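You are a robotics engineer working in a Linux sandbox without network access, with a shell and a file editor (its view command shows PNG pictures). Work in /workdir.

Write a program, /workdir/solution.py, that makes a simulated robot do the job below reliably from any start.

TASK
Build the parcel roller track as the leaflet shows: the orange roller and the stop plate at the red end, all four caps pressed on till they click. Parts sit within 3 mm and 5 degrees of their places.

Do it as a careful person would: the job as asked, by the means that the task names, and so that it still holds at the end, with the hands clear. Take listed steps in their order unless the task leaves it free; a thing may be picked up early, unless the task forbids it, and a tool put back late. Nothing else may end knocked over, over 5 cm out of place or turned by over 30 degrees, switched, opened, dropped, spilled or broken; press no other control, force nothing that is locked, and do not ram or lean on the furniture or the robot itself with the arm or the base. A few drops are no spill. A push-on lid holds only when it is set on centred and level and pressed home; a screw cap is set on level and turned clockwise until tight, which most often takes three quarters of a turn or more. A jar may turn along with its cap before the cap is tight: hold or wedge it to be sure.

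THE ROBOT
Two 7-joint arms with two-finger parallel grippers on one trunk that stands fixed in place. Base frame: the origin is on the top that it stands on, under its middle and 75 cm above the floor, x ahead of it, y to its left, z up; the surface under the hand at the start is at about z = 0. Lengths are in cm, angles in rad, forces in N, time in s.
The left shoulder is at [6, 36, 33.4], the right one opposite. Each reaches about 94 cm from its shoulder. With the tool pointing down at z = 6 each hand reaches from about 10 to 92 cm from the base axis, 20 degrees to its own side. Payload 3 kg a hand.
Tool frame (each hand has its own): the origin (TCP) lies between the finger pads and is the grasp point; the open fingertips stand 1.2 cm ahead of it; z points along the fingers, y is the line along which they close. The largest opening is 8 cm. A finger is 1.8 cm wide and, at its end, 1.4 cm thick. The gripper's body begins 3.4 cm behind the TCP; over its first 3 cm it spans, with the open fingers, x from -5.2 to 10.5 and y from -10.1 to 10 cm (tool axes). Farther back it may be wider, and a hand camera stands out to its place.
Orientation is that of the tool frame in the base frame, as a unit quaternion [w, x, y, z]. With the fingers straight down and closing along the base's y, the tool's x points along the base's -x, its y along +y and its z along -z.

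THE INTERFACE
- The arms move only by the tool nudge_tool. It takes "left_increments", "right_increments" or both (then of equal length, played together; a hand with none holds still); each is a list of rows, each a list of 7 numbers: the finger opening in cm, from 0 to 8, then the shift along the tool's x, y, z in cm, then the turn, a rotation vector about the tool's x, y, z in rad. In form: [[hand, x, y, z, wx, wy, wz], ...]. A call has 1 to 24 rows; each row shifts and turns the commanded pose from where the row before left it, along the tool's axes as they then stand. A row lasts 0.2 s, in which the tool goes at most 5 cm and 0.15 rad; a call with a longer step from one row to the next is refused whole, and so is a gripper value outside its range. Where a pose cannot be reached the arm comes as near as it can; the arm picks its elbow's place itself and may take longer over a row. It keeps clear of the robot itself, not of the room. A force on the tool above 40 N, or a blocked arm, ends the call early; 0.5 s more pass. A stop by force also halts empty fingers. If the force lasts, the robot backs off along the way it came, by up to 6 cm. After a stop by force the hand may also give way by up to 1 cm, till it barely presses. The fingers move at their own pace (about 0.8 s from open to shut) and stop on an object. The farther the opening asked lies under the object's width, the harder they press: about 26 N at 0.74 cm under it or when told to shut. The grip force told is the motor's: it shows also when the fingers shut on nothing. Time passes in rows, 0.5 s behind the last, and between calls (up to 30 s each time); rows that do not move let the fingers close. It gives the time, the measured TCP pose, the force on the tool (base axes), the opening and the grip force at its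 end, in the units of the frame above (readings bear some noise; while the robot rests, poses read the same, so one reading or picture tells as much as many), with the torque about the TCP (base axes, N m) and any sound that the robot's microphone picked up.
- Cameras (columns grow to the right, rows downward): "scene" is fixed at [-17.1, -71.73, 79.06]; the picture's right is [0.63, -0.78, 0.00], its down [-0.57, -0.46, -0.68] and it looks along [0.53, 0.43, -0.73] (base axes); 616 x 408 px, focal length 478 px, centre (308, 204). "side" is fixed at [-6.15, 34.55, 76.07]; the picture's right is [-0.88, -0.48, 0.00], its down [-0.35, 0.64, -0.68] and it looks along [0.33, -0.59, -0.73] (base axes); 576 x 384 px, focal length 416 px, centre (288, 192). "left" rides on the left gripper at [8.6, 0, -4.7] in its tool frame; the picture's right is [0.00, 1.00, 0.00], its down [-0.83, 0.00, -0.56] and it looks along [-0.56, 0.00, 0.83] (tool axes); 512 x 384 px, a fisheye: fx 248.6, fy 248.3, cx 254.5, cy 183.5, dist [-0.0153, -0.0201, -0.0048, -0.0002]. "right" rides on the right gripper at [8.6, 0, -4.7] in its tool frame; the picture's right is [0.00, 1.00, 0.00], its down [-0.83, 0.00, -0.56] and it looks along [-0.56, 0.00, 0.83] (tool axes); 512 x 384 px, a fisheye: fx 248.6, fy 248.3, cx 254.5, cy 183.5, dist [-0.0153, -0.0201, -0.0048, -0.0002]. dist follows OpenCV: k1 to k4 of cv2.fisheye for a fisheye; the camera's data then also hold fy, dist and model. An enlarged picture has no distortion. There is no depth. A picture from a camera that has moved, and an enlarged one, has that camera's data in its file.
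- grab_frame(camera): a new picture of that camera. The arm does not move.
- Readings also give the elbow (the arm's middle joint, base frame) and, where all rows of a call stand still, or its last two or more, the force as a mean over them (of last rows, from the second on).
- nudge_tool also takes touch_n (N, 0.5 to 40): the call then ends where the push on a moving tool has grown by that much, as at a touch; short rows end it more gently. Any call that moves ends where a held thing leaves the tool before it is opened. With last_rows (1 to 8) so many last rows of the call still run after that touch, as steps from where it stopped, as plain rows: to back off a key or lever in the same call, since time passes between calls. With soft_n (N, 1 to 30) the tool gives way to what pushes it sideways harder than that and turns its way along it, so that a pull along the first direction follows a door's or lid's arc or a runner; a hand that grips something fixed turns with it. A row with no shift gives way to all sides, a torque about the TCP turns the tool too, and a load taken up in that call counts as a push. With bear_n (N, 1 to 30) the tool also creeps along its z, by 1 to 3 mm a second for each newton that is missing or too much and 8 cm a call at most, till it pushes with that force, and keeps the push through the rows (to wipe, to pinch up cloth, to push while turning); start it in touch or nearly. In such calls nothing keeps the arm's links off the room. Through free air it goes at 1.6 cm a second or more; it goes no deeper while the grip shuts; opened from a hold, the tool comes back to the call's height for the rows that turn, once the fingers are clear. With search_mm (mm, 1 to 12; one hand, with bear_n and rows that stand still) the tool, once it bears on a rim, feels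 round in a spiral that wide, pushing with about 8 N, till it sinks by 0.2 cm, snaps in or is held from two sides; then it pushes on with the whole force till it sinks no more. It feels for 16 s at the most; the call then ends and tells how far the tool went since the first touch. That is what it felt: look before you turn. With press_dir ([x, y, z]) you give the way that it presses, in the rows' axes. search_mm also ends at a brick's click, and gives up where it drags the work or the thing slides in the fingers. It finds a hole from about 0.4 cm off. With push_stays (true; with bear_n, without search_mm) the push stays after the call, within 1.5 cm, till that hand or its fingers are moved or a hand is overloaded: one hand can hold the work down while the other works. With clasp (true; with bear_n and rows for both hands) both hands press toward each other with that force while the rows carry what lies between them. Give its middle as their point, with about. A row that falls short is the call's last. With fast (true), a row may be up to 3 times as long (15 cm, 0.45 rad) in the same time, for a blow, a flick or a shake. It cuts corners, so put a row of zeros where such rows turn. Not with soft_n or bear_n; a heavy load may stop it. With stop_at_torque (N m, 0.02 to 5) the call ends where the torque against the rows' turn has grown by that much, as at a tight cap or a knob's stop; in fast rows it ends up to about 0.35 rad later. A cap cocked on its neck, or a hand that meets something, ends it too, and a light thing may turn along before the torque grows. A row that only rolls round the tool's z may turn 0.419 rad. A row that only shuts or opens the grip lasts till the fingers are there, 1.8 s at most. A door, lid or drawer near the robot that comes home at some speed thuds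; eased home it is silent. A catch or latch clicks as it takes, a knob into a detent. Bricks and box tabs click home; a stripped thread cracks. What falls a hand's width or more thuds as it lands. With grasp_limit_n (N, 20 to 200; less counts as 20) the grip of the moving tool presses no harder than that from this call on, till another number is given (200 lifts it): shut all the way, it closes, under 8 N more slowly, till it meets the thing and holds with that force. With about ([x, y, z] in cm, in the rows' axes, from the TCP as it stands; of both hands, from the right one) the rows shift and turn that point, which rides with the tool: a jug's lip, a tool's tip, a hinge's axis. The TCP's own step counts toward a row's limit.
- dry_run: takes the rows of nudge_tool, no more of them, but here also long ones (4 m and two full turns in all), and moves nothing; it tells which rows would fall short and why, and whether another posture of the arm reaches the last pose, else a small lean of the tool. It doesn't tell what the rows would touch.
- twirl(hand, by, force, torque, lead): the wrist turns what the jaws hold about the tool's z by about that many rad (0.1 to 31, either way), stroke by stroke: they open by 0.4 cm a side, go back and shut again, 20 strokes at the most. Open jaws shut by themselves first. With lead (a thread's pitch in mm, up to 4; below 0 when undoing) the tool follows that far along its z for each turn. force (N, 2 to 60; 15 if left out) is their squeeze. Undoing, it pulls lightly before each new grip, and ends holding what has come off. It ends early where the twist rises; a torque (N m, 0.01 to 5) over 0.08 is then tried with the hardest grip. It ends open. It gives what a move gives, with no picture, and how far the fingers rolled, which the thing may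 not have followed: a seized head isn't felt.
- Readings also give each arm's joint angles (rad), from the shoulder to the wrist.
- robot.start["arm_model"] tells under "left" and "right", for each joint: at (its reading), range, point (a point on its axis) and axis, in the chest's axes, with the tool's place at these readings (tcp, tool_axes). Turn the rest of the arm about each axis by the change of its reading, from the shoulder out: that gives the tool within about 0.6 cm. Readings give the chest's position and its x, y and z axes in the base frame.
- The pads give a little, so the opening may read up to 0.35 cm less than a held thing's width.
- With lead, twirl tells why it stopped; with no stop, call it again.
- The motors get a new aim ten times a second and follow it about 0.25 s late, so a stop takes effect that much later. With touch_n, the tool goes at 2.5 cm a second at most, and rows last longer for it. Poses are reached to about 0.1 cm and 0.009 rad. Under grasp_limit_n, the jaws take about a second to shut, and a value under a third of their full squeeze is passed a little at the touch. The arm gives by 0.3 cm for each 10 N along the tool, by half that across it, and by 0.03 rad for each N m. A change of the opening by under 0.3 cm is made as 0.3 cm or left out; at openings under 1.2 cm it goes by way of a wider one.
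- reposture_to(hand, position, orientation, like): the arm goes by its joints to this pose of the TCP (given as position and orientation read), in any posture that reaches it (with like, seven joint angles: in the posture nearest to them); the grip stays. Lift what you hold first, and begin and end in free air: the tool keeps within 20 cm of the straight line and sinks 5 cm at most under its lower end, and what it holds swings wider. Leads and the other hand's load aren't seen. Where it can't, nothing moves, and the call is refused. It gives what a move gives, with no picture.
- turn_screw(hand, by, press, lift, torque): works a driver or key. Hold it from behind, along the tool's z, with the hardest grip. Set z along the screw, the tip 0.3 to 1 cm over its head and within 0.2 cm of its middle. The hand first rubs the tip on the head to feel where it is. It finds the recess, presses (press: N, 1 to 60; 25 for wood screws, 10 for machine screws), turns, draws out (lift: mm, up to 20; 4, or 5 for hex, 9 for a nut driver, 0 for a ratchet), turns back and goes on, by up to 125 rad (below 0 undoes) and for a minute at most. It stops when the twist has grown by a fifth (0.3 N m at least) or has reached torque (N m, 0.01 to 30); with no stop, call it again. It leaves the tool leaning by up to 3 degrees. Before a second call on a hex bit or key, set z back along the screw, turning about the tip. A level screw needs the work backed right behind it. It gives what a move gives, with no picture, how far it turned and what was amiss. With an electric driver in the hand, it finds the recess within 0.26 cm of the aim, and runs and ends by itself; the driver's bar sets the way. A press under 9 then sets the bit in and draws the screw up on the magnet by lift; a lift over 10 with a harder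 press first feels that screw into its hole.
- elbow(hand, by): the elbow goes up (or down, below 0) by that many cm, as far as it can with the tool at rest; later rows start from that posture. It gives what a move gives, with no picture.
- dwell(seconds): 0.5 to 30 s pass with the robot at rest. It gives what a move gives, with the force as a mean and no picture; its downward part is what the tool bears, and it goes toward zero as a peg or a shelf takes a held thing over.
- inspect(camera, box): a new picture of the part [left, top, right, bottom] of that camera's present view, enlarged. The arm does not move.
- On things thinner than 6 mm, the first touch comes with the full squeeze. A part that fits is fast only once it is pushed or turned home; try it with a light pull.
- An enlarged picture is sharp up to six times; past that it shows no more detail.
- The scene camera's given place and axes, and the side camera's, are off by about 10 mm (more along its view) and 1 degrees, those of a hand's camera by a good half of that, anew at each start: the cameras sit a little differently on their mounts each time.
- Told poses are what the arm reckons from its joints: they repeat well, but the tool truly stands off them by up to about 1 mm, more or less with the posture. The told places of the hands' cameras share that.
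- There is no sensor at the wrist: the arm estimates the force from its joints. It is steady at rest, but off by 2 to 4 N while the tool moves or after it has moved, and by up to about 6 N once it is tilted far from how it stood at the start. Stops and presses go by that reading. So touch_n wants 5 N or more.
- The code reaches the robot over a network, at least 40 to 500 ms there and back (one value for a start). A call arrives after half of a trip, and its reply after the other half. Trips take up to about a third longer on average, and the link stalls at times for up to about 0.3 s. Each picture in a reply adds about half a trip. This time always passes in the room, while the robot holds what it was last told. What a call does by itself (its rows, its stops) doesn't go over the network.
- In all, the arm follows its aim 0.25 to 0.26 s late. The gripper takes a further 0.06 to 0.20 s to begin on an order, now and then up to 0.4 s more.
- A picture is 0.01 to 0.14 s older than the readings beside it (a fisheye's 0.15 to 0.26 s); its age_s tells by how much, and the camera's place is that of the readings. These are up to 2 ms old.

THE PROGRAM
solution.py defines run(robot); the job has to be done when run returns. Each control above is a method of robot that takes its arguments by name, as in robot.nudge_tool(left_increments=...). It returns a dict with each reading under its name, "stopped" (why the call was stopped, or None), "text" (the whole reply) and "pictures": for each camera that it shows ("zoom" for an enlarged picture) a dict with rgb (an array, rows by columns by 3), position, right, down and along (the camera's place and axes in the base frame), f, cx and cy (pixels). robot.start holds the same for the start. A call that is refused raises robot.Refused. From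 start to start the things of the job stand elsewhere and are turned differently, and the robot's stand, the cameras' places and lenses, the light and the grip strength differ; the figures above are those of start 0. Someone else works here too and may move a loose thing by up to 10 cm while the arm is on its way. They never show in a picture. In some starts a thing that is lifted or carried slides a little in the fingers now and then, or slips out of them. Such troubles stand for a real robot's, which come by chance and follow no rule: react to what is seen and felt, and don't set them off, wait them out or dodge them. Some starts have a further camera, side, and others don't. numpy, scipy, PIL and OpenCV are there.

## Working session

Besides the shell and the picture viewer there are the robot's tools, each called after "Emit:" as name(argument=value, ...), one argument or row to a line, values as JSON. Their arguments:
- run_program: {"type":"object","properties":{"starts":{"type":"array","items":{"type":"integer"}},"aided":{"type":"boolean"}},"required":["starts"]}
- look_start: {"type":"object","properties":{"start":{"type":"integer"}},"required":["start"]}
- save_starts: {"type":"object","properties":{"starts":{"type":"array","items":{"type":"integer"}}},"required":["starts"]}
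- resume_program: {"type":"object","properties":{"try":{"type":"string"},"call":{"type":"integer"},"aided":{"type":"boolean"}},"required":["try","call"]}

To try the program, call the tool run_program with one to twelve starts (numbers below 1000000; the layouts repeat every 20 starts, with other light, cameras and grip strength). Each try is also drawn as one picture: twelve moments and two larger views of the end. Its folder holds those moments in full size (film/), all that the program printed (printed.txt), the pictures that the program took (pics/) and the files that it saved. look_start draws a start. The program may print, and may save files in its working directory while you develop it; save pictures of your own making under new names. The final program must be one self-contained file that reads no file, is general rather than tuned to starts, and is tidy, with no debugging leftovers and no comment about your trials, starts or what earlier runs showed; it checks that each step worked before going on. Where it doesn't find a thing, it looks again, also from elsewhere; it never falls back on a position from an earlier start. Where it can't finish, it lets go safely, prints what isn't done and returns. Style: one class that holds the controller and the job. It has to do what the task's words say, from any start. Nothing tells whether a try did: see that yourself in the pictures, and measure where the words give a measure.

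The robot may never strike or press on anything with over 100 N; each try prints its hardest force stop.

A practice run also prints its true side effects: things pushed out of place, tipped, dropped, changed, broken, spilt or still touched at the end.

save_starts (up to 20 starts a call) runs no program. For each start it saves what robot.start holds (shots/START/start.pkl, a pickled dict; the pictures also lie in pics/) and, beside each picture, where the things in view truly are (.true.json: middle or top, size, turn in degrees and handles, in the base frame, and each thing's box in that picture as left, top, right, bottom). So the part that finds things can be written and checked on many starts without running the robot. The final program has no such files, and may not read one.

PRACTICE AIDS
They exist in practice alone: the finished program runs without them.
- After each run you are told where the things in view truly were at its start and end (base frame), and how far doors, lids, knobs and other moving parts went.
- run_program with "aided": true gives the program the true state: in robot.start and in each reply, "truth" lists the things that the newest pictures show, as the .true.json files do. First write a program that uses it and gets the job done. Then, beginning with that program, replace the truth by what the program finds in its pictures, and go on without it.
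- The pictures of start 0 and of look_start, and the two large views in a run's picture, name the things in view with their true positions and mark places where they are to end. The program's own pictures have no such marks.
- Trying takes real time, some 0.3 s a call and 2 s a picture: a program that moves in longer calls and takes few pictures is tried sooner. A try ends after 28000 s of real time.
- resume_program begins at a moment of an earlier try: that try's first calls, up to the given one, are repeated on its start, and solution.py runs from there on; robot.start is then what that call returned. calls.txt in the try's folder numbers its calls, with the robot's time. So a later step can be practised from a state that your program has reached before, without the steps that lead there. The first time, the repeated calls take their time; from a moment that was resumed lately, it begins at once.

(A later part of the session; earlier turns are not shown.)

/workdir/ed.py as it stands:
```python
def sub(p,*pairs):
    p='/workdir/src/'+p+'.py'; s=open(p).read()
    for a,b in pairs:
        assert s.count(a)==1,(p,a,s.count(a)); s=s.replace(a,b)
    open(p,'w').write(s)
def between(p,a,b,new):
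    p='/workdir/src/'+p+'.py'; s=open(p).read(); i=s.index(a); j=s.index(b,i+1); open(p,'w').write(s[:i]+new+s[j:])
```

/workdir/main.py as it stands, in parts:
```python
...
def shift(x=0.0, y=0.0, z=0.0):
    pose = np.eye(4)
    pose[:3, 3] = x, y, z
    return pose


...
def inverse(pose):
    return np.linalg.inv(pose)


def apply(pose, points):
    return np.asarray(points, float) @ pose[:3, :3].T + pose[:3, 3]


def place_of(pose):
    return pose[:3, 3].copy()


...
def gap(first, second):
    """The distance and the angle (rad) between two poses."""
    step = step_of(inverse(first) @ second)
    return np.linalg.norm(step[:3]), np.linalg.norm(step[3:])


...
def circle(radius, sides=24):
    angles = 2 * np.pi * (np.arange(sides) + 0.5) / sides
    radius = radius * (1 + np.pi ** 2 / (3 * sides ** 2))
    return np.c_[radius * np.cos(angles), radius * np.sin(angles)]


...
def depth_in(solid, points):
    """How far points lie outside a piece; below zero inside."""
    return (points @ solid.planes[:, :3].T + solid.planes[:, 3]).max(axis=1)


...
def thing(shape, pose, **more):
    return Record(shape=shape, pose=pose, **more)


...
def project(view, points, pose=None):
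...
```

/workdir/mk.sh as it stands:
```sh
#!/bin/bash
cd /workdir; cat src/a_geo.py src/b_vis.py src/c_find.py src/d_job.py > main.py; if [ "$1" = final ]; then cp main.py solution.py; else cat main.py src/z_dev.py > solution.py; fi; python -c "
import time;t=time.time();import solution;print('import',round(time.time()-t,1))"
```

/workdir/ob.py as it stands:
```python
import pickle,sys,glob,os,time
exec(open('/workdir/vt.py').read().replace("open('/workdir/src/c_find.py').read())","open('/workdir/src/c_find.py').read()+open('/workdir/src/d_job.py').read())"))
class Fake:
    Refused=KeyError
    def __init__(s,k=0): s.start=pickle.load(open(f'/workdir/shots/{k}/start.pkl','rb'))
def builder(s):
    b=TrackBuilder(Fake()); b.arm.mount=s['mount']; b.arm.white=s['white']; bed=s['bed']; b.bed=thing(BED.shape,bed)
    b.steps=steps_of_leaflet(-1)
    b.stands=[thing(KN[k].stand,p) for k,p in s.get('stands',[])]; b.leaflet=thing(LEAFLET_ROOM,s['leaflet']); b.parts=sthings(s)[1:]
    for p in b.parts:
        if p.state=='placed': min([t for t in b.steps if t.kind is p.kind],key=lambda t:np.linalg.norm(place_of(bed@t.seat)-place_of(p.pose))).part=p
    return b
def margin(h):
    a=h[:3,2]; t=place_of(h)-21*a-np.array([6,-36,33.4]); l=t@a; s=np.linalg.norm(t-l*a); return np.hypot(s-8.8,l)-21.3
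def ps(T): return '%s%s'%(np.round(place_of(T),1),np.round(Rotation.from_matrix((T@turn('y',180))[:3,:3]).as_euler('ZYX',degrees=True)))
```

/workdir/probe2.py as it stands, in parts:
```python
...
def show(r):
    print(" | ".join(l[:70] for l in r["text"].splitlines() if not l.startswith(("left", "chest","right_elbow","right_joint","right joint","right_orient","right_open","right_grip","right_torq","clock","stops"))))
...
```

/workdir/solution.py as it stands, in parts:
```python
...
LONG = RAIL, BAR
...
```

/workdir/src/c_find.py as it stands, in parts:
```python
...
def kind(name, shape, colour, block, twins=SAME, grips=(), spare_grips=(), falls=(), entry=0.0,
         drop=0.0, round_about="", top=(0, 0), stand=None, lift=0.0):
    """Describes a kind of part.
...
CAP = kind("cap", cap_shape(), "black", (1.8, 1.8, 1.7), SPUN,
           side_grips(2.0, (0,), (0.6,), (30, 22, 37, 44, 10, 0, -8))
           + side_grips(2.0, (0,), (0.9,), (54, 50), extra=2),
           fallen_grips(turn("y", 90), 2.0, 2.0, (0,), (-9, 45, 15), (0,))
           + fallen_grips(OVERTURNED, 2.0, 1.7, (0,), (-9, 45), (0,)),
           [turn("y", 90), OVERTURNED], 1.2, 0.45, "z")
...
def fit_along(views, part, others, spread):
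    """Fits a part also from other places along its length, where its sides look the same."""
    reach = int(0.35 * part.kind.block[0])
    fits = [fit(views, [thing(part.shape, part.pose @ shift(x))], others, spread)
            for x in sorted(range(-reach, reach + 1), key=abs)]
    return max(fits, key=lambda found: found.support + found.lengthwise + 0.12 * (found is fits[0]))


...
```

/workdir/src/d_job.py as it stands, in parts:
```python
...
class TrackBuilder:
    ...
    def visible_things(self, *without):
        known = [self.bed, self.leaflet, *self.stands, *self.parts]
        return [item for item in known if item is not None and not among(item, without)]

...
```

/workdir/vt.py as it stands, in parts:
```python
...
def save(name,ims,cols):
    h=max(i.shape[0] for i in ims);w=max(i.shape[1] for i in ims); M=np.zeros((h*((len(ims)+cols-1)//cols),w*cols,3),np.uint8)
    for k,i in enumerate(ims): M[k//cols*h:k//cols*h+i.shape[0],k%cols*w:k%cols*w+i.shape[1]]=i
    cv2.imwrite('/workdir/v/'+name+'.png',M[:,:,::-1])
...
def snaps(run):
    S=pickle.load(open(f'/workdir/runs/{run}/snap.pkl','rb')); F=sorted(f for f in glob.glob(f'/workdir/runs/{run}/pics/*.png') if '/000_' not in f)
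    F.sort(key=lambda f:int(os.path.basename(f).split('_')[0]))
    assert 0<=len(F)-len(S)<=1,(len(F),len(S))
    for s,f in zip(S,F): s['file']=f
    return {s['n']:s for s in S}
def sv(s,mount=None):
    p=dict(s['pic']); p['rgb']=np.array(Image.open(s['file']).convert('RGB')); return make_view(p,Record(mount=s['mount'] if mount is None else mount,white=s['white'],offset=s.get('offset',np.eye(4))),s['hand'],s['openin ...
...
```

```bash
cd /workdir && cat > t57.py <<'EOF'
exec(open('/workdir/ob.py').read())
ims=[]
for run in ('067_start93','067_start87'):
    S=snaps(run)
    for n,s in S.items():
        if s['why']!='pick': continue
        b=builder(s); v=sv(s)
        tcp=place_of(s['hand'])-(0,0,6)
        P=[p for p in b.parts if p.state=='loose']
        p=min(P,key=lambda p:depth_in(p.shape.bounds,apply(inverse(p.pose),[tcp]))[0])
        f=fit_along([v],p,b.visible_things(p),(0.3, 0.3, 0.04, 0.003, 0.003, 0.02))
        print(run,n,p.kind.name,'%.2f %d %.2f'%(f.support,f.merit,f.lengthwise),place_of(f.pose)-place_of(p.pose))
        if p.kind is CAP and '93' in run:
            im=show(v,[thing(p.shape,f.pose)],b.visible_things(p),sc=3); u,w=(project(v,[place_of(p.pose)])[0]*3).astype(int)
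            ims.append(im[max(0,w-170):w+170,max(0,u-170):u+170])
save('a',ims,3)
EOF
python t57.py
```

```text
067_start93 94 rail 0.98 230 0.92 [-0.038 -0.01   0.058]
067_start93 124 rail 1.00 197 0.98 [0.004 0.06  0.037]
067_start93 154 orange roller 0.94 174 0.93 [0.061 0.022 0.072]
067_start93 183 blue roller 1.00 188 0.98 [0.069 0.054 0.057]
067_start93 213 blue roller 0.95 178 0.93 [0.056 0.078 0.054]
067_start93 242 blue roller 0.97 175 0.98 [ 0.187  0.054 -0.001]
067_start93 271 blue roller 0.96 171 0.95 [0.084 0.005 0.033]
067_start93 300 ramp 0.78 175 0.53 [0.049 0.034 0.029]
067_start93 333 stop plate 0.98 165 0.98 [0.004 0.037 0.033]
067_start93 369 guide bar 1.00 211 0.93 [ 0.043  0.056 -0.001]
067_start93 399 guide bar 1.00 201 0.93 [-0.028  0.015 -0.001]
067_start93 437 cap 1.00 54 0.97 [-0.    -0.007  0.001]
067_start93 467 cap 0.70 28 0.71 [ 0.016 -0.007  0.   ]
067_start93 496 cap 0.83 47 0.84 [0.036 0.025 0.004]
067_start93 522 cap 0.58 17 0.51 [0.07  0.036 0.003]
067_start93 555 cap 0.59 23 0.48 [ 0.031 -0.015 -0.003]
067_start93 588 cap 0.69 31 0.61 [-0.007 -0.011  0.001]
067_start87 94 rail 0.94 213 0.87 [-0.041  0.005  0.048]
067_start87 125 rail 1.00 205 0.98 [0.044 0.037 0.02 ]
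067_start87 160 orange roller 0.98 183 0.95 [ 0.078 -0.008  0.077]
067_start87 192 blue roller 0.97 183 0.95 [0.088 0.036 0.061]
067_start87 223 blue roller 0.99 190 0.96 [0.073 0.047 0.042]
067_start87 253 blue roller 0.98 179 0.95 [ 0.163 -0.016  0.023]
067_start87 282 blue roller 0.98 191 0.95 [0.118 0.005 0.043]
067_start87 345 ramp 0.81 181 0.55 [-0.005  0.006  0.031]
067_start87 374 stop plate 0.97 115 0.91 [-0.031  0.044  0.03 ]
067_start87 410 guide bar 1.00 215 0.93 [-0.065  0.017 -0.002]
067_start87 457 guide bar 1.00 203 0.93 [ 0.027  0.039 -0.001]
067_start87 495 cap 1.00 54 0.97 [0.058 0.011 0.003]
067_start87 525 cap 1.00 70 0.97 [ 0.018  0.017 -0.003]
067_start87 552 cap 0.95 64 0.89 [ 0.029  0.004 -0.006]
067_start87 580 cap 0.81 49 0.89 [ 0.074  0.014 -0.006]
```

View /workdir/v/a.png

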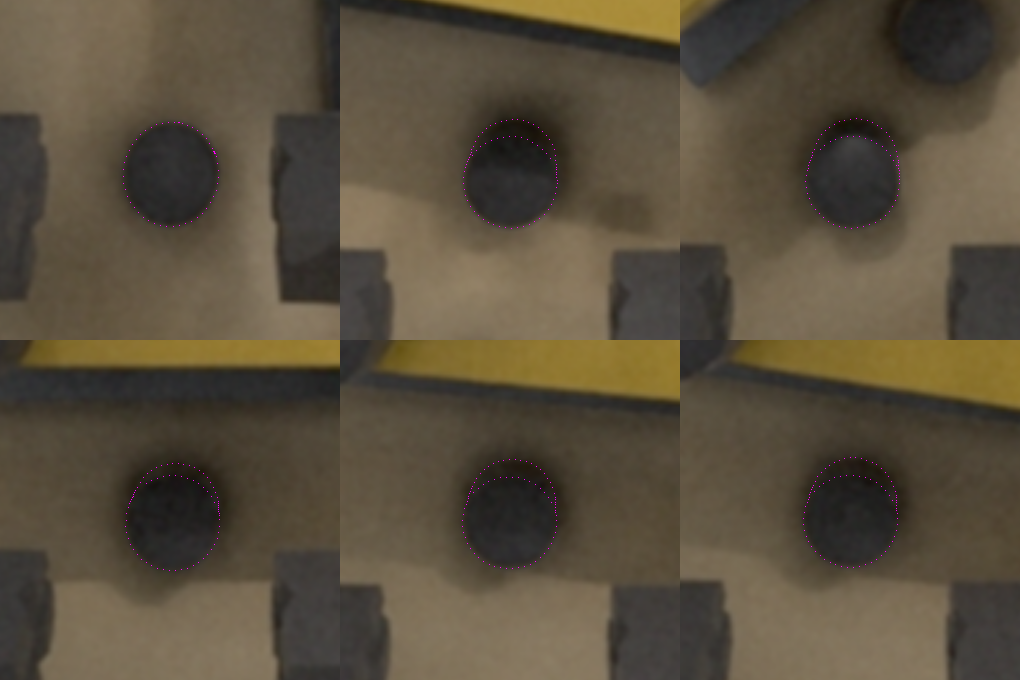

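```bash
cd /workdir && ls -d runs/*/pics | wc -l; ls -d runs/*/pics | tr '\n' ' ' | cut -c1-600; cat > t58.py <<'EOF'
exec(open('/workdir/ob.py').read())
R=[]
for run in ('067_start93','067_start87'):
    S=snaps(run)
    for n,s in S.items():
        if s['why']!='pick': continue
        b=builder(s); v=sv(s)
        tcp=place_of(s['hand'])-(0,0,6)
        P=[p for p in b.parts if p.state=='loose']
        p=min(P,key=lambda p:depth_in(p.shape.bounds,apply(inverse(p.pose),[tcp]))[0])
        if p.kind is not CAP: continue
        for r in (0.8,1.4,2.2,3):
            for d in circle(r,8):
                q=thing(p.shape,shift(*d)@p.pose,kind=CAP)
                f=fit_along([v],q,b.visible_things(p),(0.3, 0.3, 0.04, 0.003, 0.003, 0.02))
                if gap(f.pose,p.pose)[0]>0.3: R.append((r,f.support,f.merit))
R=np.array(R)
for r in np.unique(R[:,0]):
    x=R[R[:,0]==r]; print(r,len(x),np.percentile(x[:,1],[50,90,100]),np.percentile(x[:,2],[50,90,100]))
EOF
python t58.py; grep -n "support" src/d_job.py | cut -c1-150; grep -E "^seated.*cap|^locate_held.*cap" runs/067_start93/log.txt | cut -c1-120
```

```text
6
runs/002_start5/pics runs/063_start87/pics runs/065_start87/pics runs/066_start87/pics runs/067_start87/pics runs/067_start93/pics 
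0.8 5 [0.406 0.522 0.547] [-9.  3.  7.]
1.4 80 [0.152 0.25  0.531] [-42.  -25.9   6. ]
2.2 80 [0.    0.157 0.25 ] [-51.  -33.9 -21. ]
3.0 80 [0.    0.294 0.941] [-45.   0.  15.]
343:            fits = [found for found in fits if found.support > 0.7]
360:            fits = [(view, found.matches) for view, found in fits if found.support > 0.6]
434:            if found.support > 0.7:
448:                        key=lambda found: found.support)
449:            if found.support > 0.6:
451:        for found in sorted(fits, key=lambda found: -found.support):
510:                if found.support > 0.6 and found.merit > 20 and self.has_room(part):
522:        return found.support > 0.7 and off < 0.8
563:        if max(still.support, moved.support) < 0.5:
565:        found = moved if moved.support > still.support + 0.05 else still
571:        return found.pose if found.support > 0.5 else self.bed.pose
592:        if found.support < 0.6:
601:        change = step_of(inverse(self.hand @ nominal) @ (fine if fine.support > 0.55 else found).pose)
818:        if found.support < 0.6 or (part.kind in LONG and found.lengthwise < 0.52):
991:        if found.support > 0.7 and misfit(part.kind, found.pose, goal).max() < 0.3:
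locate_held 0.98/76 0.98/76 0.98/76 cap[19.36 -37.51 9.72] y-10.2 t0.5 slid[-0.14 0.09 0.01][0.0 0.6 -0.0] 
seated True 0.90/49 0.94/51 cap[17.80 -37.32 7.24] y-10.0 t0.2 
locate_held 0.99/81 0.99/81 0.99/81 cap[17.74 -8.47 9.77] y89.4 t0.3 slid[0.10 0.01 0.04][-0.0 0.1 0.0] 
seated True 1.00/117 0.86/108 cap[17.78 -10.50 7.16] y89.8 t0.2 
locate_held 0.99/97 0.99/97 0.99/97 cap[30.68 -38.41 9.76] y-40.1 t0.3 slid[-0.04 0.02 0.07][0.0 -0.0 -0.0] 
seated True 1.00/123 0.91/124 cap[29.37 -37.34 7.19] y-40.2 t0.2 
locate_held 1.00/91 0.77/46 0.77/46 cap[29.36 -8.51 9.67] y90.1 t0.8 slid[0.14 0.04 -0.03][-0.0 -1.1 -0.0] 
seated True 1.00/121 0.87/112 cap[29.43 -10.51 7.18] y89.9 t0.2 
```

```bash
cd /workdir && python - <<'EOF'
from ed import *
sub('d_job',("""        if found.support < 0.6 or (part.kind in LONG and found.lengthwise < 0.52):
""","""        least = 0.45 if part.kind is CAP else 0.6       # a black cap's foot fades into its shadow
        if found.support < least or (part.kind in LONG and found.lengthwise < 0.52):
"""))
EOF
./mk.sh final && awk 'length>110' solution.py | wc -l && cp solution.py old/final_068.py && cp -r src old/src_068 && diff old/final_062.py solution.py; grep -n "bear_down(\|touch_n=\|grasp_limit_n\|touch=" solution.py | grep -oE "(bear_down\([a-z0-9]+|touch(_n)?=[a-z0-9]+|grasp_limit_n=[a-z.]+)" | sort | uniq -c
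```

```text
import 0.6
0
767c767
<     return [Record(kind=part, seat=seat, part=None) for part, seat in steps]
---
>     return [Record(kind=part, seat=seat, part=None, sounds=[]) for part, seat in steps]
1049c1049,1050
<         self.sounds, self.at_rest = [], True
---
>         self.at_rest = True
>         self.sounds = []                # what was heard during the present step
1777c1778,1779
<         if found.support < 0.6 or (part.kind in LONG and found.lengthwise < 0.52):
---
>         least = 0.45 if part.kind is CAP else 0.6       # a black cap's foot fades into its shadow
>         if found.support < least or (part.kind in LONG and found.lengthwise < 0.52):
1878c1880,1881
<         self.nudge(steps, bear_n=force, press_dir=list(map(float, -self.hand[2, :3])))
---
>         """Presses straight down, allowing for the arm, which gives twice as much along the tool."""
>         self.nudge(steps, bear_n=force, press_dir=list(map(float, -self.hand[2, :3] * (1, 1, 2))))
1906,1909c1909,1911
<         for force in (18, 26, 34) if part_kind is CAP else ():
<             self.bear_down(force)
<             if self.clicked():
<                 break
---
>         for force in (18, 25, 30):
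>             if part_kind is CAP and not self.clicked():
>                 self.bear_down(force)
1913a1916,1922
>     def click_on(self, goal):
>         """Presses a cap till it clicks; it must be level for that, so several places are tried."""
>         for ahead in (0, 0.3, -0.3):
>             if not self.clicked():
>                 self.press_from_above(CAP, shift(*ahead * self.hand[:2, 0]) @ goal)
>         return self.clicked()
> 
1994,1996c2003,2005
<         if part.kind is CAP and not self.clicked():
<             self.press_from_above(CAP, goal)
<         if not self.seated(part, goal) or (part.kind is CAP and not self.clicked()):
---
>         if part.kind is CAP and not self.click_on(goal):
>             raise RuntimeError("the part does not click")
>         if not self.seated(part, goal):
2009,2011c2018,2019
<                 self.sounds.clear()
<                 self.frame = self.bed.pose
<                 return abs(self.press_from_above(part.kind, goal)) < 0.3
---
>                 fast = part.kind is not CAP or self.click_on(goal)
>                 return fast and abs(self.press_from_above(part.kind, goal)) < 0.3
2139c2147
<         vain_searches = 0
---
>         self.sounds, vain_searches = step.sounds, 0
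      2 bear_down(7
      2 bear_down(force
      1 bear_down(self
      1 grasp_limit_n=grip.squeeze
      1 touch=12
      1 touch=14
      1 touch=6
      1 touch=8
      2 touch=touch
      1 touch_n=10
      3 touch_n=12
      1 touch_n=14
      4 touch_n=15
      1 touch_n=17
      2 touch_n=20
      2 touch_n=7
      1 touch_n=8
      1 touch_n=touch
```

Emit:
run_program(
  starts=[99,100,101,102,103,104,105,106,108,109,111,112],
)

```text
start 99: the program ran to its end; ended at 780 s after 559 calls; force stops 0; side effects: none; picture: runs/068_start99/film.png
truly, at the start (base frame, cm): slotted rail middle [29.8, -4.0, 2.0], turned 0.0 degrees; yellow guide bar middle [29.8, 6.4, 1.7], turned 0.0 degrees; slotted rail middle [29.8, 1.2, 2.0], turned 0.0 degrees; yellow guide bar middle [29.8, 11.6, 1.7], turned 0.0 degrees; blue roller middle [22.4, -45.6, 2.1], turned -90.0 degrees; blue roller middle [22.4, -58.6, 2.1], turned -90.0 degrees; blue roller middle [37.2, -45.6, 2.1], turned -90.0 degrees; blue roller middle [37.2, -52.1, 2.1], turned -90.0 degrees; orange brake roller middle [22.4, -52.1, 2.1], turned -90.0 degrees; red stop plate middle [40.3, -13.5, 3.9], turned 0.0 degrees; green ramp middle [39.2, -33.0, 2.2], turned 0.0 degrees; push cap middle [36.7, -12.6, 1.5], turned 138.0 degrees; push cap middle [35.6, -21.3, 1.5], turned -2.0 degrees; push cap middle [34.3, -29.8, 1.5], turned -23.0 degrees; push cap middle [34.2, -39.4, 1.5], turned 128.0 degrees; track leaflet middle [55.2, -24.0, 13.3], turned -90.0 degrees
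truly, at the end (base frame, cm): slotted rail middle [17.8, -24.0, 2.8], turned -90.0 degrees; yellow guide bar middle [17.8, -24.0, 5.3], turned 90.0 degrees; slotted rail middle [29.5, -24.0, 2.8], turned -90.0 degrees; yellow guide bar middle [29.5, -24.0, 5.3], turned -90.0 degrees; blue roller middle [23.6, -15.4, 3.3], turned -90.0 degrees; blue roller middle [23.7, -24.1, 3.3], turned -90.0 degrees; blue roller middle [23.6, -19.8, 3.3], turned -90.0 degrees; blue roller middle [23.6, -28.4, 3.3], turned -90.0 degrees; orange brake roller middle [23.6, -32.7, 3.3], turned -90.0 degrees; red stop plate middle [23.7, -35.6, 4.5], turned -90.0 degrees; green ramp middle [23.6, -11.4, 3.0], turned -90.0 degrees; push cap middle [17.8, -10.6, 7.3], turned 178.0 degrees; push cap middle [29.4, -37.4, 7.3], turned -23.0 degrees; push cap middle [29.4, -10.6, 7.3], turned 57.0 degrees; push cap middle [17.8, -37.4, 7.3], turned 158.0 degrees; washcloth middle [23.0, -79.8, 2.2], its own corners [[21.9, -84.6, 0.3], [29.1, -75.8, 0.3], [19.6, -77.7, 3.9], [13.7, -86.8, 0.3]], 28% lying open
The track is built.

start 100: the program ran to its end; ended at 860 s after 597 calls; force stops 0; side effects: none; picture: runs/068_start100/film.png
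truly, at the start (base frame, cm): slotted rail middle [29.8, -4.0, 2.0], turned 0.0 degrees; yellow guide bar middle [29.8, 6.4, 1.7], turned 0.0 degrees; slotted rail middle [29.8, 1.2, 2.0], turned 0.0 degrees; yellow guide bar middle [29.8, 11.6, 1.7], turned 0.0 degrees; blue roller middle [22.4, -45.6, 2.1], turned -90.0 degrees; blue roller middle [22.4, -58.6, 2.1], turned -90.0 degrees; blue roller middle [37.2, -45.6, 2.1], turned -90.0 degrees; blue roller middle [37.2, -52.1, 2.1], turned -90.0 degrees; orange brake roller middle [22.4, -52.1, 2.1], turned -90.0 degrees; red stop plate middle [40.3, -13.5, 3.9], turned 0.0 degrees; green ramp middle [39.2, -33.0, 2.2], turned 0.0 degrees; push cap middle [34.8, -10.0, 1.5], turned -90.0 degrees; push cap middle [36.8, -21.0, 1.5], turned 55.0 degrees; push cap middle [34.8, -32.5, 1.5], turned -90.0 degrees; push cap middle [33.6, -35.8, 1.5], turned 94.0 degrees; track leaflet middle [55.2, -24.0, 13.3], turned -90.0 degrees
truly, at the end (base frame, cm): slotted rail middle [17.8, -24.1, 2.8], turned -90.0 degrees; yellow guide bar middle [17.8, -23.9, 5.3], turned 90.0 degrees; slotted rail middle [29.5, -24.0, 2.8], turned -90.0 degrees; yellow guide bar middle [29.5, -23.9, 5.3], turned -90.0 degrees; blue roller middle [23.7, -15.5, 3.3], turned -90.0 degrees; blue roller middle [23.7, -19.8, 3.3], turned -90.0 degrees; blue roller middle [23.7, -24.0, 3.3], turned -90.0 degrees; blue roller middle [23.6, -28.4, 3.3], turned -90.0 degrees; orange brake roller middle [23.6, -32.7, 3.3], turned -90.0 degrees; red stop plate middle [23.7, -35.7, 4.5], turned -90.0 degrees; green ramp middle [23.7, -11.3, 3.0], turned -90.0 degrees; push cap middle [17.8, -37.4, 7.3], turned 168.0 degrees; push cap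 middle [17.8, -10.6, 7.3], turned 115.0 degrees; push cap middle [29.4, -37.4, 7.3], turned 179.0 degrees; push cap middle [29.4, -10.6, 7.3], turned -176.0 degrees; washcloth middle [23.0, -79.8, 2.2], its own corners [[21.9, -84.6, 0.3], [29.1, -75.8, 0.3], [19.6, -77.7, 3.9], [13.7, -86.8, 0.3]], 28% lying open
The track is built.

start 101: the program ran to its end; ended at 773 s after 570 calls; force stops 0; side effects: none; picture: runs/068_start101/film.png
truly, at the start (base frame, cm): slotted rail middle [29.8, -4.0, 2.0], turned 0.0 degrees; yellow guide bar middle [29.8, 6.4, 1.7], turned 0.0 degrees; slotted rail middle [29.8, 1.2, 2.0], turned 0.0 degrees; yellow guide bar middle [36.4, 11.9, 1.7], turned 1.0 degrees; blue roller middle [22.4, -45.6, 2.1], turned -90.0 degrees; blue roller middle [22.4, -58.6, 2.1], turned -90.0 degrees; blue roller middle [37.2, -45.6, 2.1], turned -90.0 degrees; blue roller middle [37.2, -52.1, 2.1], turned -90.0 degrees; orange brake roller middle [22.4, -52.1, 2.1], turned -90.0 degrees; red stop plate middle [40.3, -13.5, 3.9], turned 0.0 degrees; green ramp middle [39.2, -33.0, 2.2], turned 0.0 degrees; push cap middle [34.4, -7.0, 1.5], turned -178.0 degrees; push cap middle [36.8, -18.1, 1.5], turned 14.0 degrees; push cap middle [34.8, -32.5, 1.5], turned -90.0 degrees; push cap middle [34.8, -38.0, 1.5], turned -90.0 degrees; track leaflet middle [55.2, -24.0, 13.3], turned -90.0 degrees
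truly, at the end (base frame, cm): slotted rail middle [17.8, -24.1, 2.8], turned -90.0 degrees; yellow guide bar middle [29.5, -23.9, 5.3], turned -90.0 degrees; slotted rail middle [29.5, -24.1, 2.8], turned -90.0 degrees; yellow guide bar middle [17.7, -23.9, 5.3], turned 90.0 degrees; blue roller middle [23.6, -15.5, 3.3], turned -90.0 degrees; blue roller middle [23.6, -19.8, 3.3], turned -90.0 degrees; blue roller middle [23.7, -24.1, 3.3], turned -90.0 degrees; blue roller middle [23.7, -28.4, 3.3], turned -90.0 degrees; orange brake roller middle [23.7, -32.7, 3.3], turned -90.0 degrees; red stop plate middle [23.7, -35.6, 4.5], turned -90.0 degrees; green ramp middle [23.5, -11.4, 3.0], turned -90.0 degrees; push cap middle [17.8, -37.4, 7.4], turned 93.0 degrees; push cap middle [17.8, -10.6, 7.3], turned 74.0 degrees; push cap middle [29.4, -37.4, 7.3], turned -130.0 degrees; push cap middle [29.4, -10.6, 7.3], turned 1.0 degrees; washcloth middle [23.0, -79.8, 2.2], its own corners [[21.9, -84.6, 0.3], [29.1, -75.8, 0.3], [19.6, -77.7, 3.9], [13.7, -86.8, 0.3]], 28% lying open
The track is built.

start 102: the program ran to its end; ended at 898 s after 660 calls; force stops 0; side effects: none; picture: runs/068_start102/film.png
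truly, at the start (base frame, cm): slotted rail middle [29.8, -4.0, 2.0], turned 0.0 degrees; yellow guide bar middle [29.8, 6.4, 1.7], turned 0.0 degrees; slotted rail middle [29.8, 1.2, 2.0], turned 0.0 degrees; yellow guide bar middle [29.8, 11.6, 1.7], turned 0.0 degrees; blue roller middle [22.4, -45.6, 2.1], turned -90.0 degrees; blue roller middle [22.4, -58.6, 2.1], turned -90.0 degrees; blue roller middle [37.2, -45.6, 2.1], turned -90.0 degrees; blue roller middle [37.2, -52.1, 2.1], turned -90.0 degrees; orange brake roller middle [22.4, -52.1, 2.1], turned -90.0 degrees; red stop plate middle [40.3, -13.5, 3.9], turned 0.0 degrees; green ramp middle [39.2, -33.0, 2.2], turned 0.0 degrees; push cap middle [36.7, -8.8, 1.5], turned 163.0 degrees; push cap middle [36.8, -15.5, 1.5], turned 1.0 degrees; push cap middle [34.1, -29.8, 1.5], turned 69.0 degrees; push cap middle [34.8, -38.0, 1.5], turned -90.0 degrees; track leaflet middle [55.2, -24.0, 13.3], turned -90.0 degrees
truly, at the end (base frame, cm): slotted rail middle [17.8, -24.0, 2.8], turned 90.0 degrees; yellow guide bar middle [17.8, -23.9, 5.3], turned 90.0 degrees; slotted rail middle [29.6, -24.0, 2.8], turned -90.0 degrees; yellow guide bar middle [29.6, -24.0, 5.3], turned -90.0 degrees; blue roller middle [23.7, -15.5, 3.3], turned -90.0 degrees; blue roller middle [23.6, -24.0, 3.3], turned -90.0 degrees; blue roller middle [23.7, -19.8, 3.3], turned -90.0 degrees; blue roller middle [23.7, -28.4, 3.3], turned -90.0 degrees; orange brake roller middle [23.7, -32.7, 3.3], turned -90.0 degrees; red stop plate middle [23.7, -35.7, 4.5], turned -90.0 degrees; green ramp middle [23.6, -11.3, 3.0], turned -90.0 degrees; push cap middle [17.9, -37.4, 7.3], turned 52.0 degrees; push cap middle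 [29.5, -37.4, 7.3], turned -19.0 degrees; push cap middle [17.9, -10.6, 7.3], turned 160.0 degrees; push cap middle [29.5, -10.6, 7.3], turned 18.0 degrees; washcloth middle [23.0, -79.8, 2.2], its own corners [[21.9, -84.6, 0.3], [29.1, -75.8, 0.3], [19.6, -77.7, 3.9], [13.7, -86.8, 0.3]], 28% lying open
rail: the part slipped in the fingers
ramp: the part slipped in the fingers
The track is built.

start 103: the program ran to its end; ended at 945 s after 656 calls; force stops 0; side effects: none; picture: runs/068_start103/film.png
truly, at the start (base frame, cm): slotted rail middle [29.8, -4.0, 2.0], turned 0.0 degrees; yellow guide bar middle [29.8, 6.4, 1.7], turned 0.0 degrees; slotted rail middle [29.8, 1.2, 2.0], turned 0.0 degrees; yellow guide bar middle [38.1, 13.0, 1.7], turned 5.0 degrees; blue roller middle [22.4, -45.6, 2.1], turned -90.0 degrees; blue roller middle [22.4, -58.6, 2.1], turned -90.0 degrees; blue roller middle [37.2, -45.6, 2.1], turned -90.0 degrees; blue roller middle [37.2, -52.1, 2.1], turned -90.0 degrees; orange brake roller middle [22.4, -52.1, 2.1], turned -90.0 degrees; red stop plate middle [40.3, -13.5, 3.9], turned 0.0 degrees; green ramp middle [39.2, -33.0, 2.2], turned 0.0 degrees; push cap middle [33.8, -8.0, 1.5], turned 114.0 degrees; push cap middle [34.8, -15.5, 1.5], turned -90.0 degrees; push cap middle [34.8, -32.5, 1.5], turned -90.0 degrees; push cap middle [33.8, -41.0, 1.5], turned -150.0 degrees; track leaflet middle [55.2, -24.0, 13.3], turned -90.0 degrees
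truly, at the end (base frame, cm): slotted rail middle [17.8, -24.1, 2.8], turned -90.0 degrees; yellow guide bar middle [29.5, -24.1, 5.3], turned -90.0 degrees; slotted rail middle [29.5, -24.1, 2.8], turned -90.0 degrees; yellow guide bar middle [17.8, -24.0, 5.3], turned 90.0 degrees; blue roller middle [23.6, -15.5, 3.3], turned -90.0 degrees; blue roller middle [23.7, -19.8, 3.3], turned -90.0 degrees; blue roller middle [23.6, -24.1, 3.3], turned -90.0 degrees; blue roller middle [23.7, -28.4, 3.3], turned -90.0 degrees; orange brake roller middle [23.7, -32.7, 3.3], turned -90.0 degrees; red stop plate middle [23.7, -35.7, 4.5], turned -90.0 degrees; green ramp middle [23.5, -11.4, 3.0], turned -90.0 degrees; push cap middle [17.8, -37.4, 7.3], turned 45.0 degrees; push cap middle [17.8, -10.6, 7.3], turned -11.0 degrees; push cap middle [29.4, -37.4, 7.3], turned -130.0 degrees; push cap middle [29.4, -10.6, 7.3], turned -60.0 degrees; washcloth middle [23.0, -79.8, 2.2], its own corners [[21.9, -84.6, 0.3], [29.1, -75.8, 0.3], [19.6, -77.7, 3.9], [13.7, -86.8, 0.3]], 28% lying open
truly, parts that move: right drawer of the table slides from 0 (shut) to 310 (open) mm: 0 at the start, 0 to 0 on the way, 0 at the end
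rail: the part slipped in the fingers
ramp: the part slipped in the fingers
The track is built.

start 104: the program ran to its end; ended at 857 s after 619 calls; force stops 0; side effects: none; picture: runs/068_start104/film.png
truly, at the start (base frame, cm): slotted rail middle [25.3, -4.9, 2.0], turned 179.0 degrees; yellow guide bar middle [29.8, 6.4, 1.7], turned 0.0 degrees; slotted rail middle [29.8, 1.2, 2.0], turned 0.0 degrees; yellow guide bar middle [29.8, 11.6, 1.7], turned 0.0 degrees; blue roller middle [22.4, -45.6, 2.1], turned -90.0 degrees; blue roller middle [22.4, -58.6, 2.1], turned -90.0 degrees; blue roller middle [37.2, -45.6, 2.1], turned -90.0 degrees; blue roller middle [37.2, -52.1, 2.1], turned -90.0 degrees; orange brake roller middle [22.4, -52.1, 2.1], turned -90.0 degrees; red stop plate middle [40.3, -13.5, 3.9], turned 0.0 degrees; green ramp middle [39.2, -33.0, 2.2], turned 0.0 degrees; push cap middle [37.1, -12.0, 1.5], turned 77.0 degrees; push cap middle [36.9, -18.0, 1.5], turned 5.0 degrees; push cap middle [34.8, -32.5, 1.5], turned -90.0 degrees; push cap middle [34.8, -38.0, 1.5], turned -90.0 degrees; track leaflet middle [55.2, -24.0, 13.3], turned -90.0 degrees
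truly, at the end (base frame, cm): slotted rail middle [29.5, -24.0, 2.8], turned 90.0 degrees; yellow guide bar middle [17.8, -24.0, 5.3], turned 90.0 degrees; slotted rail middle [17.8, -24.0, 2.8], turned 90.0 degrees; yellow guide bar middle [29.5, -24.0, 5.3], turned -90.0 degrees; blue roller middle [23.7, -15.4, 3.3], turned -90.0 degrees; blue roller middle [23.7, -19.7, 3.3], turned -90.0 degrees; blue roller middle [23.6, -24.0, 3.3], turned -90.0 degrees; blue roller middle [23.6, -28.3, 3.3], turned -90.0 degrees; orange brake roller middle [23.6, -32.6, 3.3], turned -90.0 degrees; red stop plate middle [23.7, -35.6, 4.5], turned -90.0 degrees; green ramp middle [23.6, -11.3, 3.0], turned -90.0 degrees; push cap middle [17.8, -10.6, 7.3], turned 132.0 degrees; push cap middle [29.4, -10.6, 7.3], turned 65.0 degrees; push cap middle [29.4, -37.4, 7.3], turned -130.0 degrees; push cap middle [17.8, -37.4, 7.3], turned -23.0 degrees; washcloth middle [23.0, -79.8, 2.2], its own corners [[21.9, -84.6, 0.3], [29.1, -75.8, 0.3], [19.6, -77.7, 3.9], [13.7, -86.8, 0.3]], 28% lying open
truly, parts that move: left drawer of the table slides from 0 (shut) to 310 (open) mm: 0 at the start, 0 to 0 on the way, 0 at the end; right drawer of the table slides from 0 (shut) to 310 (open) mm: 0 at the start, 0 to 0 on the way, 0 at the end
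ramp: the part is no longer where it was
The track is built.

start 105: the program ran to its end; ended at 717 s after 564 calls; force stops 0; side effects: none; picture: runs/068_start105/film.png
truly, at the start (base frame, cm): slotted rail middle [29.8, -4.0, 2.0], turned 0.0 degrees; yellow guide bar middle [29.8, 6.4, 1.7], turned 0.0 degrees; slotted rail middle [29.8, 1.2, 2.0], turned 0.0 degrees; yellow guide bar middle [39.8, 13.2, 1.7], turned 165.0 degrees; blue roller middle [22.4, -45.6, 2.1], turned -90.0 degrees; blue roller middle [22.4, -58.6, 2.1], turned -90.0 degrees; blue roller middle [37.2, -45.6, 2.1], turned -90.0 degrees; blue roller middle [37.2, -52.1, 2.1], turned -90.0 degrees; orange brake roller middle [22.4, -52.1, 2.1], turned -90.0 degrees; red stop plate middle [40.3, -13.5, 3.9], turned 0.0 degrees; green ramp middle [39.2, -33.0, 2.2], turned 0.0 degrees; push cap middle [34.9, -8.0, 1.5], turned -111.0 degrees; push cap middle [35.8, -22.2, 1.5], turned -65.0 degrees; push cap middle [34.8, -32.5, 1.5], turned -90.0 degrees; push cap middle [34.8, -38.0, 1.5], turned -90.0 degrees; track leaflet middle [55.2, -24.0, 13.3], turned -90.0 degrees
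truly, at the end (base frame, cm): slotted rail middle [17.8, -24.1, 2.8], turned -90.0 degrees; yellow guide bar middle [29.5, -24.0, 5.3], turned -90.0 degrees; slotted rail middle [29.5, -24.1, 2.8], turned -90.0 degrees; yellow guide bar middle [17.7, -24.1, 5.3], turned 90.0 degrees; blue roller middle [23.6, -15.5, 3.3], turned -90.0 degrees; blue roller middle [23.7, -19.8, 3.3], turned -90.0 degrees; blue roller middle [23.5, -24.1, 3.3], turned -90.0 degrees; blue roller middle [23.6, -28.4, 3.3], turned -90.0 degrees; orange brake roller middle [23.5, -32.7, 3.3], turned -90.0 degrees; red stop plate middle [23.6, -35.7, 4.5], turned -90.0 degrees; green ramp middle [23.7, -11.4, 3.0], turned -90.0 degrees; push cap middle [17.8, -37.4, 7.3], turned 158.0 degrees; push cap middle [17.8, -10.6, 7.3], turned 6.0 degrees; push cap middle [29.4, -37.4, 7.3], turned -130.0 degrees; push cap middle [29.4, -10.6, 7.3], turned -19.0 degrees; washcloth middle [23.0, -79.8, 2.2], its own corners [[21.9, -84.6, 0.3], [29.1, -75.8, 0.3], [19.6, -77.7, 3.9], [13.7, -86.8, 0.3]], 28% lying open
The track is built.

start 106: the program ran to its end; ended at 854 s after 594 calls; force stops 0; side effects: none; picture: runs/068_start106/film.png
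truly, at the start (base frame, cm): slotted rail middle [29.8, -4.0, 2.0], turned 0.0 degrees; yellow guide bar middle [34.5, 6.7, 1.7], turned 178.0 degrees; slotted rail middle [38.0, 1.1, 2.0], turned -176.0 degrees; yellow guide bar middle [28.7, 15.5, 1.7], turned 12.0 degrees; blue roller middle [22.4, -45.6, 2.1], turned -90.0 degrees; blue roller middle [22.4, -58.6, 2.1], turned -90.0 degrees; blue roller middle [37.2, -45.6, 2.1], turned -90.0 degrees; blue roller middle [37.2, -52.1, 2.1], turned -90.0 degrees; orange brake roller middle [22.4, -52.1, 2.1], turned -90.0 degrees; red stop plate middle [40.3, -13.5, 3.9], turned 0.0 degrees; green ramp middle [39.2, -33.0, 2.2], turned 0.0 degrees; push cap middle [34.8, -10.0, 1.5], turned -90.0 degrees; push cap middle [36.4, -15.9, 1.5], turned -11.0 degrees; push cap middle [34.8, -32.5, 1.5], turned -90.0 degrees; push cap middle [34.8, -38.0, 1.5], turned -90.0 degrees; track leaflet middle [55.2, -24.0, 13.3], turned -90.0 degrees
truly, at the end (base frame, cm): slotted rail middle [17.8, -24.1, 2.8], turned 90.0 degrees; yellow guide bar middle [29.5, -24.0, 5.3], turned 90.0 degrees; slotted rail middle [29.5, -24.0, 2.8], turned 90.0 degrees; yellow guide bar middle [17.8, -24.0, 5.3], turned 90.0 degrees; blue roller middle [23.6, -15.5, 3.3], turned -90.0 degrees; blue roller middle [23.8, -24.1, 3.3], turned -90.0 degrees; blue roller middle [23.7, -19.8, 3.3], turned -90.0 degrees; blue roller middle [23.7, -28.4, 3.3], turned -90.0 degrees; orange brake roller middle [23.8, -32.7, 3.3], turned -90.0 degrees; red stop plate middle [23.7, -35.7, 4.5], turned -90.0 degrees; green ramp middle [23.7, -11.3, 3.0], turned -90.0 degrees; push cap middle [17.8, -37.4, 7.3], turned -177.0 degrees; push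 cap middle [29.4, -10.6, 7.3], turned -13.0 degrees; push cap middle [29.4, -37.4, 7.3], turned -111.0 degrees; push cap middle [17.8, -10.6, 7.3], turned -1.0 degrees; washcloth middle [23.0, -79.8, 2.2], its own corners [[21.9, -84.6, 0.3], [29.1, -75.8, 0.3], [19.6, -77.7, 3.9], [13.7, -86.8, 0.3]], 28% lying open
rail: the part slipped in the fingers
The track is built.

start 108: the program ran to its end; ended at 773 s after 566 calls; force stops 0; side effects: none; picture: runs/068_start108/film.png
truly, at the start (base frame, cm): slotted rail middle [29.8, -4.0, 2.0], turned 0.0 degrees; yellow guide bar middle [29.8, 6.4, 1.7], turned 0.0 degrees; slotted rail middle [29.8, 1.2, 2.0], turned 0.0 degrees; yellow guide bar middle [29.8, 11.6, 1.7], turned 0.0 degrees; blue roller middle [22.4, -45.6, 2.1], turned -90.0 degrees; blue roller middle [22.4, -58.6, 2.1], turned -90.0 degrees; blue roller middle [37.2, -45.6, 2.1], turned -90.0 degrees; blue roller middle [37.2, -52.1, 2.1], turned -90.0 degrees; orange brake roller middle [22.4, -52.1, 2.1], turned -90.0 degrees; red stop plate middle [40.3, -13.5, 3.9], turned 0.0 degrees; green ramp middle [39.2, -33.0, 2.2], turned 0.0 degrees; push cap middle [37.1, -7.5, 1.5], turned 19.0 degrees; push cap middle [35.5, -19.9, 1.5], turned -60.0 degrees; push cap middle [34.3, -27.3, 1.5], turned 156.0 degrees; push cap middle [34.8, -38.0, 1.5], turned -90.0 degrees; track leaflet middle [55.2, -24.0, 13.3], turned -90.0 degrees
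truly, at the end (base frame, cm): slotted rail middle [17.8, -24.1, 2.8], turned -90.0 degrees; yellow guide bar middle [17.8, -23.9, 5.3], turned 90.0 degrees; slotted rail middle [29.5, -24.1, 2.8], turned -90.0 degrees; yellow guide bar middle [29.5, -24.0, 5.3], turned -90.0 degrees; blue roller middle [23.6, -15.5, 3.3], turned -90.0 degrees; blue roller middle [23.6, -24.1, 3.3], turned -90.0 degrees; blue roller middle [23.6, -19.8, 3.3], turned -90.0 degrees; blue roller middle [23.6, -28.4, 3.3], turned -90.0 degrees; orange brake roller middle [23.6, -32.7, 3.3], turned -90.0 degrees; red stop plate middle [23.7, -35.7, 4.5], turned -90.0 degrees; green ramp middle [23.6, -11.4, 3.0], turned -90.0 degrees; push cap middle [17.8, -37.4, 7.3], turned -92.0 degrees; push cap middle [17.8, -10.6, 7.3], turned 10.0 degrees; push cap middle [29.4, -37.4, 7.3], turned 115.0 degrees; push cap middle [29.4, -10.6, 7.3], turned 0.0 degrees; washcloth middle [23.0, -79.8, 2.2], its own corners [[21.9, -84.6, 0.3], [29.1, -75.8, 0.3], [19.6, -77.7, 3.9], [13.7, -86.8, 0.3]], 28% lying open
The track is built.

start 109: the program ran to its end; ended at 712 s after 555 calls; force stops 0; side effects: none; picture: runs/068_start109/film.png
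truly, at the start (base frame, cm): slotted rail middle [29.8, -4.0, 2.0], turned 0.0 degrees; yellow guide bar middle [29.8, 6.4, 1.7], turned 0.0 degrees; slotted rail middle [29.8, 1.2, 2.0], turned 0.0 degrees; yellow guide bar middle [29.8, 11.6, 1.7], turned 0.0 degrees; blue roller middle [22.4, -45.6, 2.1], turned -90.0 degrees; blue roller middle [22.4, -58.6, 2.1], turned -90.0 degrees; blue roller middle [37.2, -45.6, 2.1], turned -90.0 degrees; blue roller middle [37.2, -52.1, 2.1], turned -90.0 degrees; orange brake roller middle [22.4, -52.1, 2.1], turned -90.0 degrees; red stop plate middle [40.3, -13.5, 3.9], turned 0.0 degrees; green ramp middle [39.2, -33.0, 2.2], turned 0.0 degrees; push cap middle [35.5, -15.0, 1.5], turned -41.0 degrees; push cap middle [36.4, -20.4, 1.5], turned 85.0 degrees; push cap middle [34.8, -32.5, 1.5], turned -90.0 degrees; push cap middle [34.8, -38.0, 1.5], turned -90.0 degrees; track leaflet middle [55.2, -24.0, 13.3], turned -90.0 degrees
truly, at the end (base frame, cm): slotted rail middle [17.8, -24.1, 2.8], turned -90.0 degrees; yellow guide bar middle [17.8, -24.0, 5.3], turned 90.0 degrees; slotted rail middle [29.5, -24.1, 2.8], turned 90.0 degrees; yellow guide bar middle [29.5, -24.0, 5.3], turned -90.0 degrees; blue roller middle [23.7, -15.5, 3.3], turned -90.0 degrees; blue roller middle [23.6, -19.8, 3.3], turned -90.0 degrees; blue roller middle [23.7, -24.1, 3.3], turned -90.0 degrees; blue roller middle [23.7, -28.4, 3.3], turned -90.0 degrees; orange brake roller middle [23.6, -32.7, 3.3], turned -90.0 degrees; red stop plate middle [23.7, -35.7, 4.5], turned -90.0 degrees; green ramp middle [23.6, -11.4, 3.0], turned -90.0 degrees; push cap middle [29.4, -37.4, 7.3], turned -71.0 degrees; push cap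 middle [17.8, -10.6, 7.3], turned 154.0 degrees; push cap middle [29.4, -10.6, 7.3], turned -21.0 degrees; push cap middle [17.8, -37.4, 7.3], turned -40.0 degrees; washcloth middle [23.0, -79.8, 2.2], its own corners [[21.9, -84.6, 0.3], [29.1, -75.8, 0.3], [19.6, -77.7, 3.9], [13.7, -86.8, 0.3]], 28% lying open
The track is built.

start 111: the program ran to its end; ended at 846 s after 569 calls; force stops 0; side effects: none; picture: runs/068_start111/film.png
truly, at the start (base frame, cm): slotted rail middle [29.8, -4.0, 2.0], turned 0.0 degrees; yellow guide bar middle [29.8, 6.4, 1.7], turned 0.0 degrees; slotted rail middle [29.8, 1.2, 2.0], turned 0.0 degrees; yellow guide bar middle [35.0, 14.6, 1.7], turned -6.0 degrees; blue roller middle [22.4, -45.6, 2.1], turned -90.0 degrees; blue roller middle [22.4, -58.6, 2.1], turned -90.0 degrees; blue roller middle [37.2, -45.6, 2.1], turned -90.0 degrees; blue roller middle [37.2, -52.1, 2.1], turned -90.0 degrees; orange brake roller middle [22.4, -52.1, 2.1], turned -90.0 degrees; red stop plate middle [40.3, -13.5, 3.9], turned 0.0 degrees; green ramp middle [39.2, -33.0, 2.2], turned 0.0 degrees; push cap middle [37.1, -11.1, 1.5], turned -38.0 degrees; push cap middle [34.8, -15.5, 1.5], turned -90.0 degrees; push cap middle [34.8, -32.5, 1.5], turned -90.0 degrees; push cap middle [34.8, -38.0, 1.5], turned -90.0 degrees; track leaflet middle [55.2, -24.0, 13.3], turned -90.0 degrees
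truly, at the end (base frame, cm): slotted rail middle [17.8, -24.0, 2.8], turned -90.0 degrees; yellow guide bar middle [29.5, -23.9, 5.3], turned -90.0 degrees; slotted rail middle [29.5, -24.0, 2.8], turned -90.0 degrees; yellow guide bar middle [17.8, -23.9, 5.3], turned -90.0 degrees; blue roller middle [23.7, -15.4, 3.3], turned -90.0 degrees; blue roller middle [23.7, -19.7, 3.3], turned -90.0 degrees; blue roller middle [23.8, -24.0, 3.3], turned -90.0 degrees; blue roller middle [23.8, -28.3, 3.3], turned -90.0 degrees; orange brake roller middle [23.7, -32.6, 3.3], turned -90.0 degrees; red stop plate middle [23.7, -35.6, 4.5], turned -90.0 degrees; green ramp middle [23.7, -11.3, 3.0], turned -90.0 degrees; push cap middle [17.8, -10.6, 7.3], turned 21.0 degrees; push cap middle [29.4, -37.4, 7.3], turned -118.0 degrees; push cap middle [29.4, -10.6, 7.3], turned -20.0 degrees; push cap middle [17.8, -37.4, 7.3], turned -41.0 degrees; washcloth middle [23.0, -79.8, 2.2], its own corners [[21.9, -84.6, 0.3], [29.1, -75.8, 0.3], [19.6, -77.7, 3.9], [13.7, -86.8, 0.3]], 28% lying open
The track is built.

start 112: the program ran to its end; ended at 917 s after 593 calls; force stops 0; side effects: none; picture: runs/068_start112/film.png
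truly, at the start (base frame, cm): slotted rail middle [29.8, -4.0, 2.0], turned 0.0 degrees; yellow guide bar middle [29.8, 6.4, 1.7], turned 0.0 degrees; slotted rail middle [29.8, 1.2, 2.0], turned 0.0 degrees; yellow guide bar middle [29.8, 11.6, 1.7], turned 0.0 degrees; blue roller middle [22.4, -45.6, 2.1], turned -90.0 degrees; blue roller middle [22.4, -58.6, 2.1], turned -90.0 degrees; blue roller middle [37.2, -45.6, 2.1], turned -90.0 degrees; blue roller middle [37.2, -52.1, 2.1], turned -90.0 degrees; orange brake roller middle [22.4, -52.1, 2.1], turned -90.0 degrees; red stop plate middle [40.3, -13.5, 3.9], turned 0.0 degrees; green ramp middle [39.2, -33.0, 2.2], turned 0.0 degrees; push cap middle [35.9, -12.4, 1.5], turned -156.0 degrees; push cap middle [35.4, -18.5, 1.5], turned -4.0 degrees; push cap middle [34.8, -32.5, 1.5], turned -90.0 degrees; push cap middle [34.8, -38.0, 1.5], turned -90.0 degrees; track leaflet middle [55.2, -24.0, 13.3], turned -90.0 degrees
truly, at the end (base frame, cm): slotted rail middle [17.8, -24.0, 2.8], turned -90.0 degrees; yellow guide bar middle [17.8, -24.0, 5.3], turned 90.0 degrees; slotted rail middle [29.5, -24.0, 2.8], turned -90.0 degrees; yellow guide bar middle [29.5, -24.1, 5.3], turned -90.0 degrees; blue roller middle [23.8, -15.4, 3.3], turned -90.0 degrees; blue roller middle [23.8, -19.8, 3.3], turned -90.0 degrees; blue roller middle [23.7, -24.1, 3.3], turned -90.0 degrees; blue roller middle [23.7, -28.3, 3.3], turned -90.0 degrees; orange brake roller middle [23.7, -32.7, 3.3], turned -90.0 degrees; red stop plate middle [23.7, -35.7, 4.5], turned -90.0 degrees; green ramp middle [23.7, -11.3, 3.0], turned -90.0 degrees; push cap middle [17.9, -37.4, 7.3], turned 123.0 degrees; push cap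 middle [17.9, -10.6, 7.3], turned 66.0 degrees; push cap middle [29.5, -37.4, 7.3], turned -130.0 degrees; push cap middle [29.5, -10.6, 7.3], turned 0.0 degrees; washcloth middle [23.0, -79.8, 2.2], its own corners [[21.9, -84.6, 0.3], [29.1, -75.8, 0.3], [19.6, -77.7, 3.9], [13.7, -86.8, 0.3]], 28% lying open
The track is built.
```

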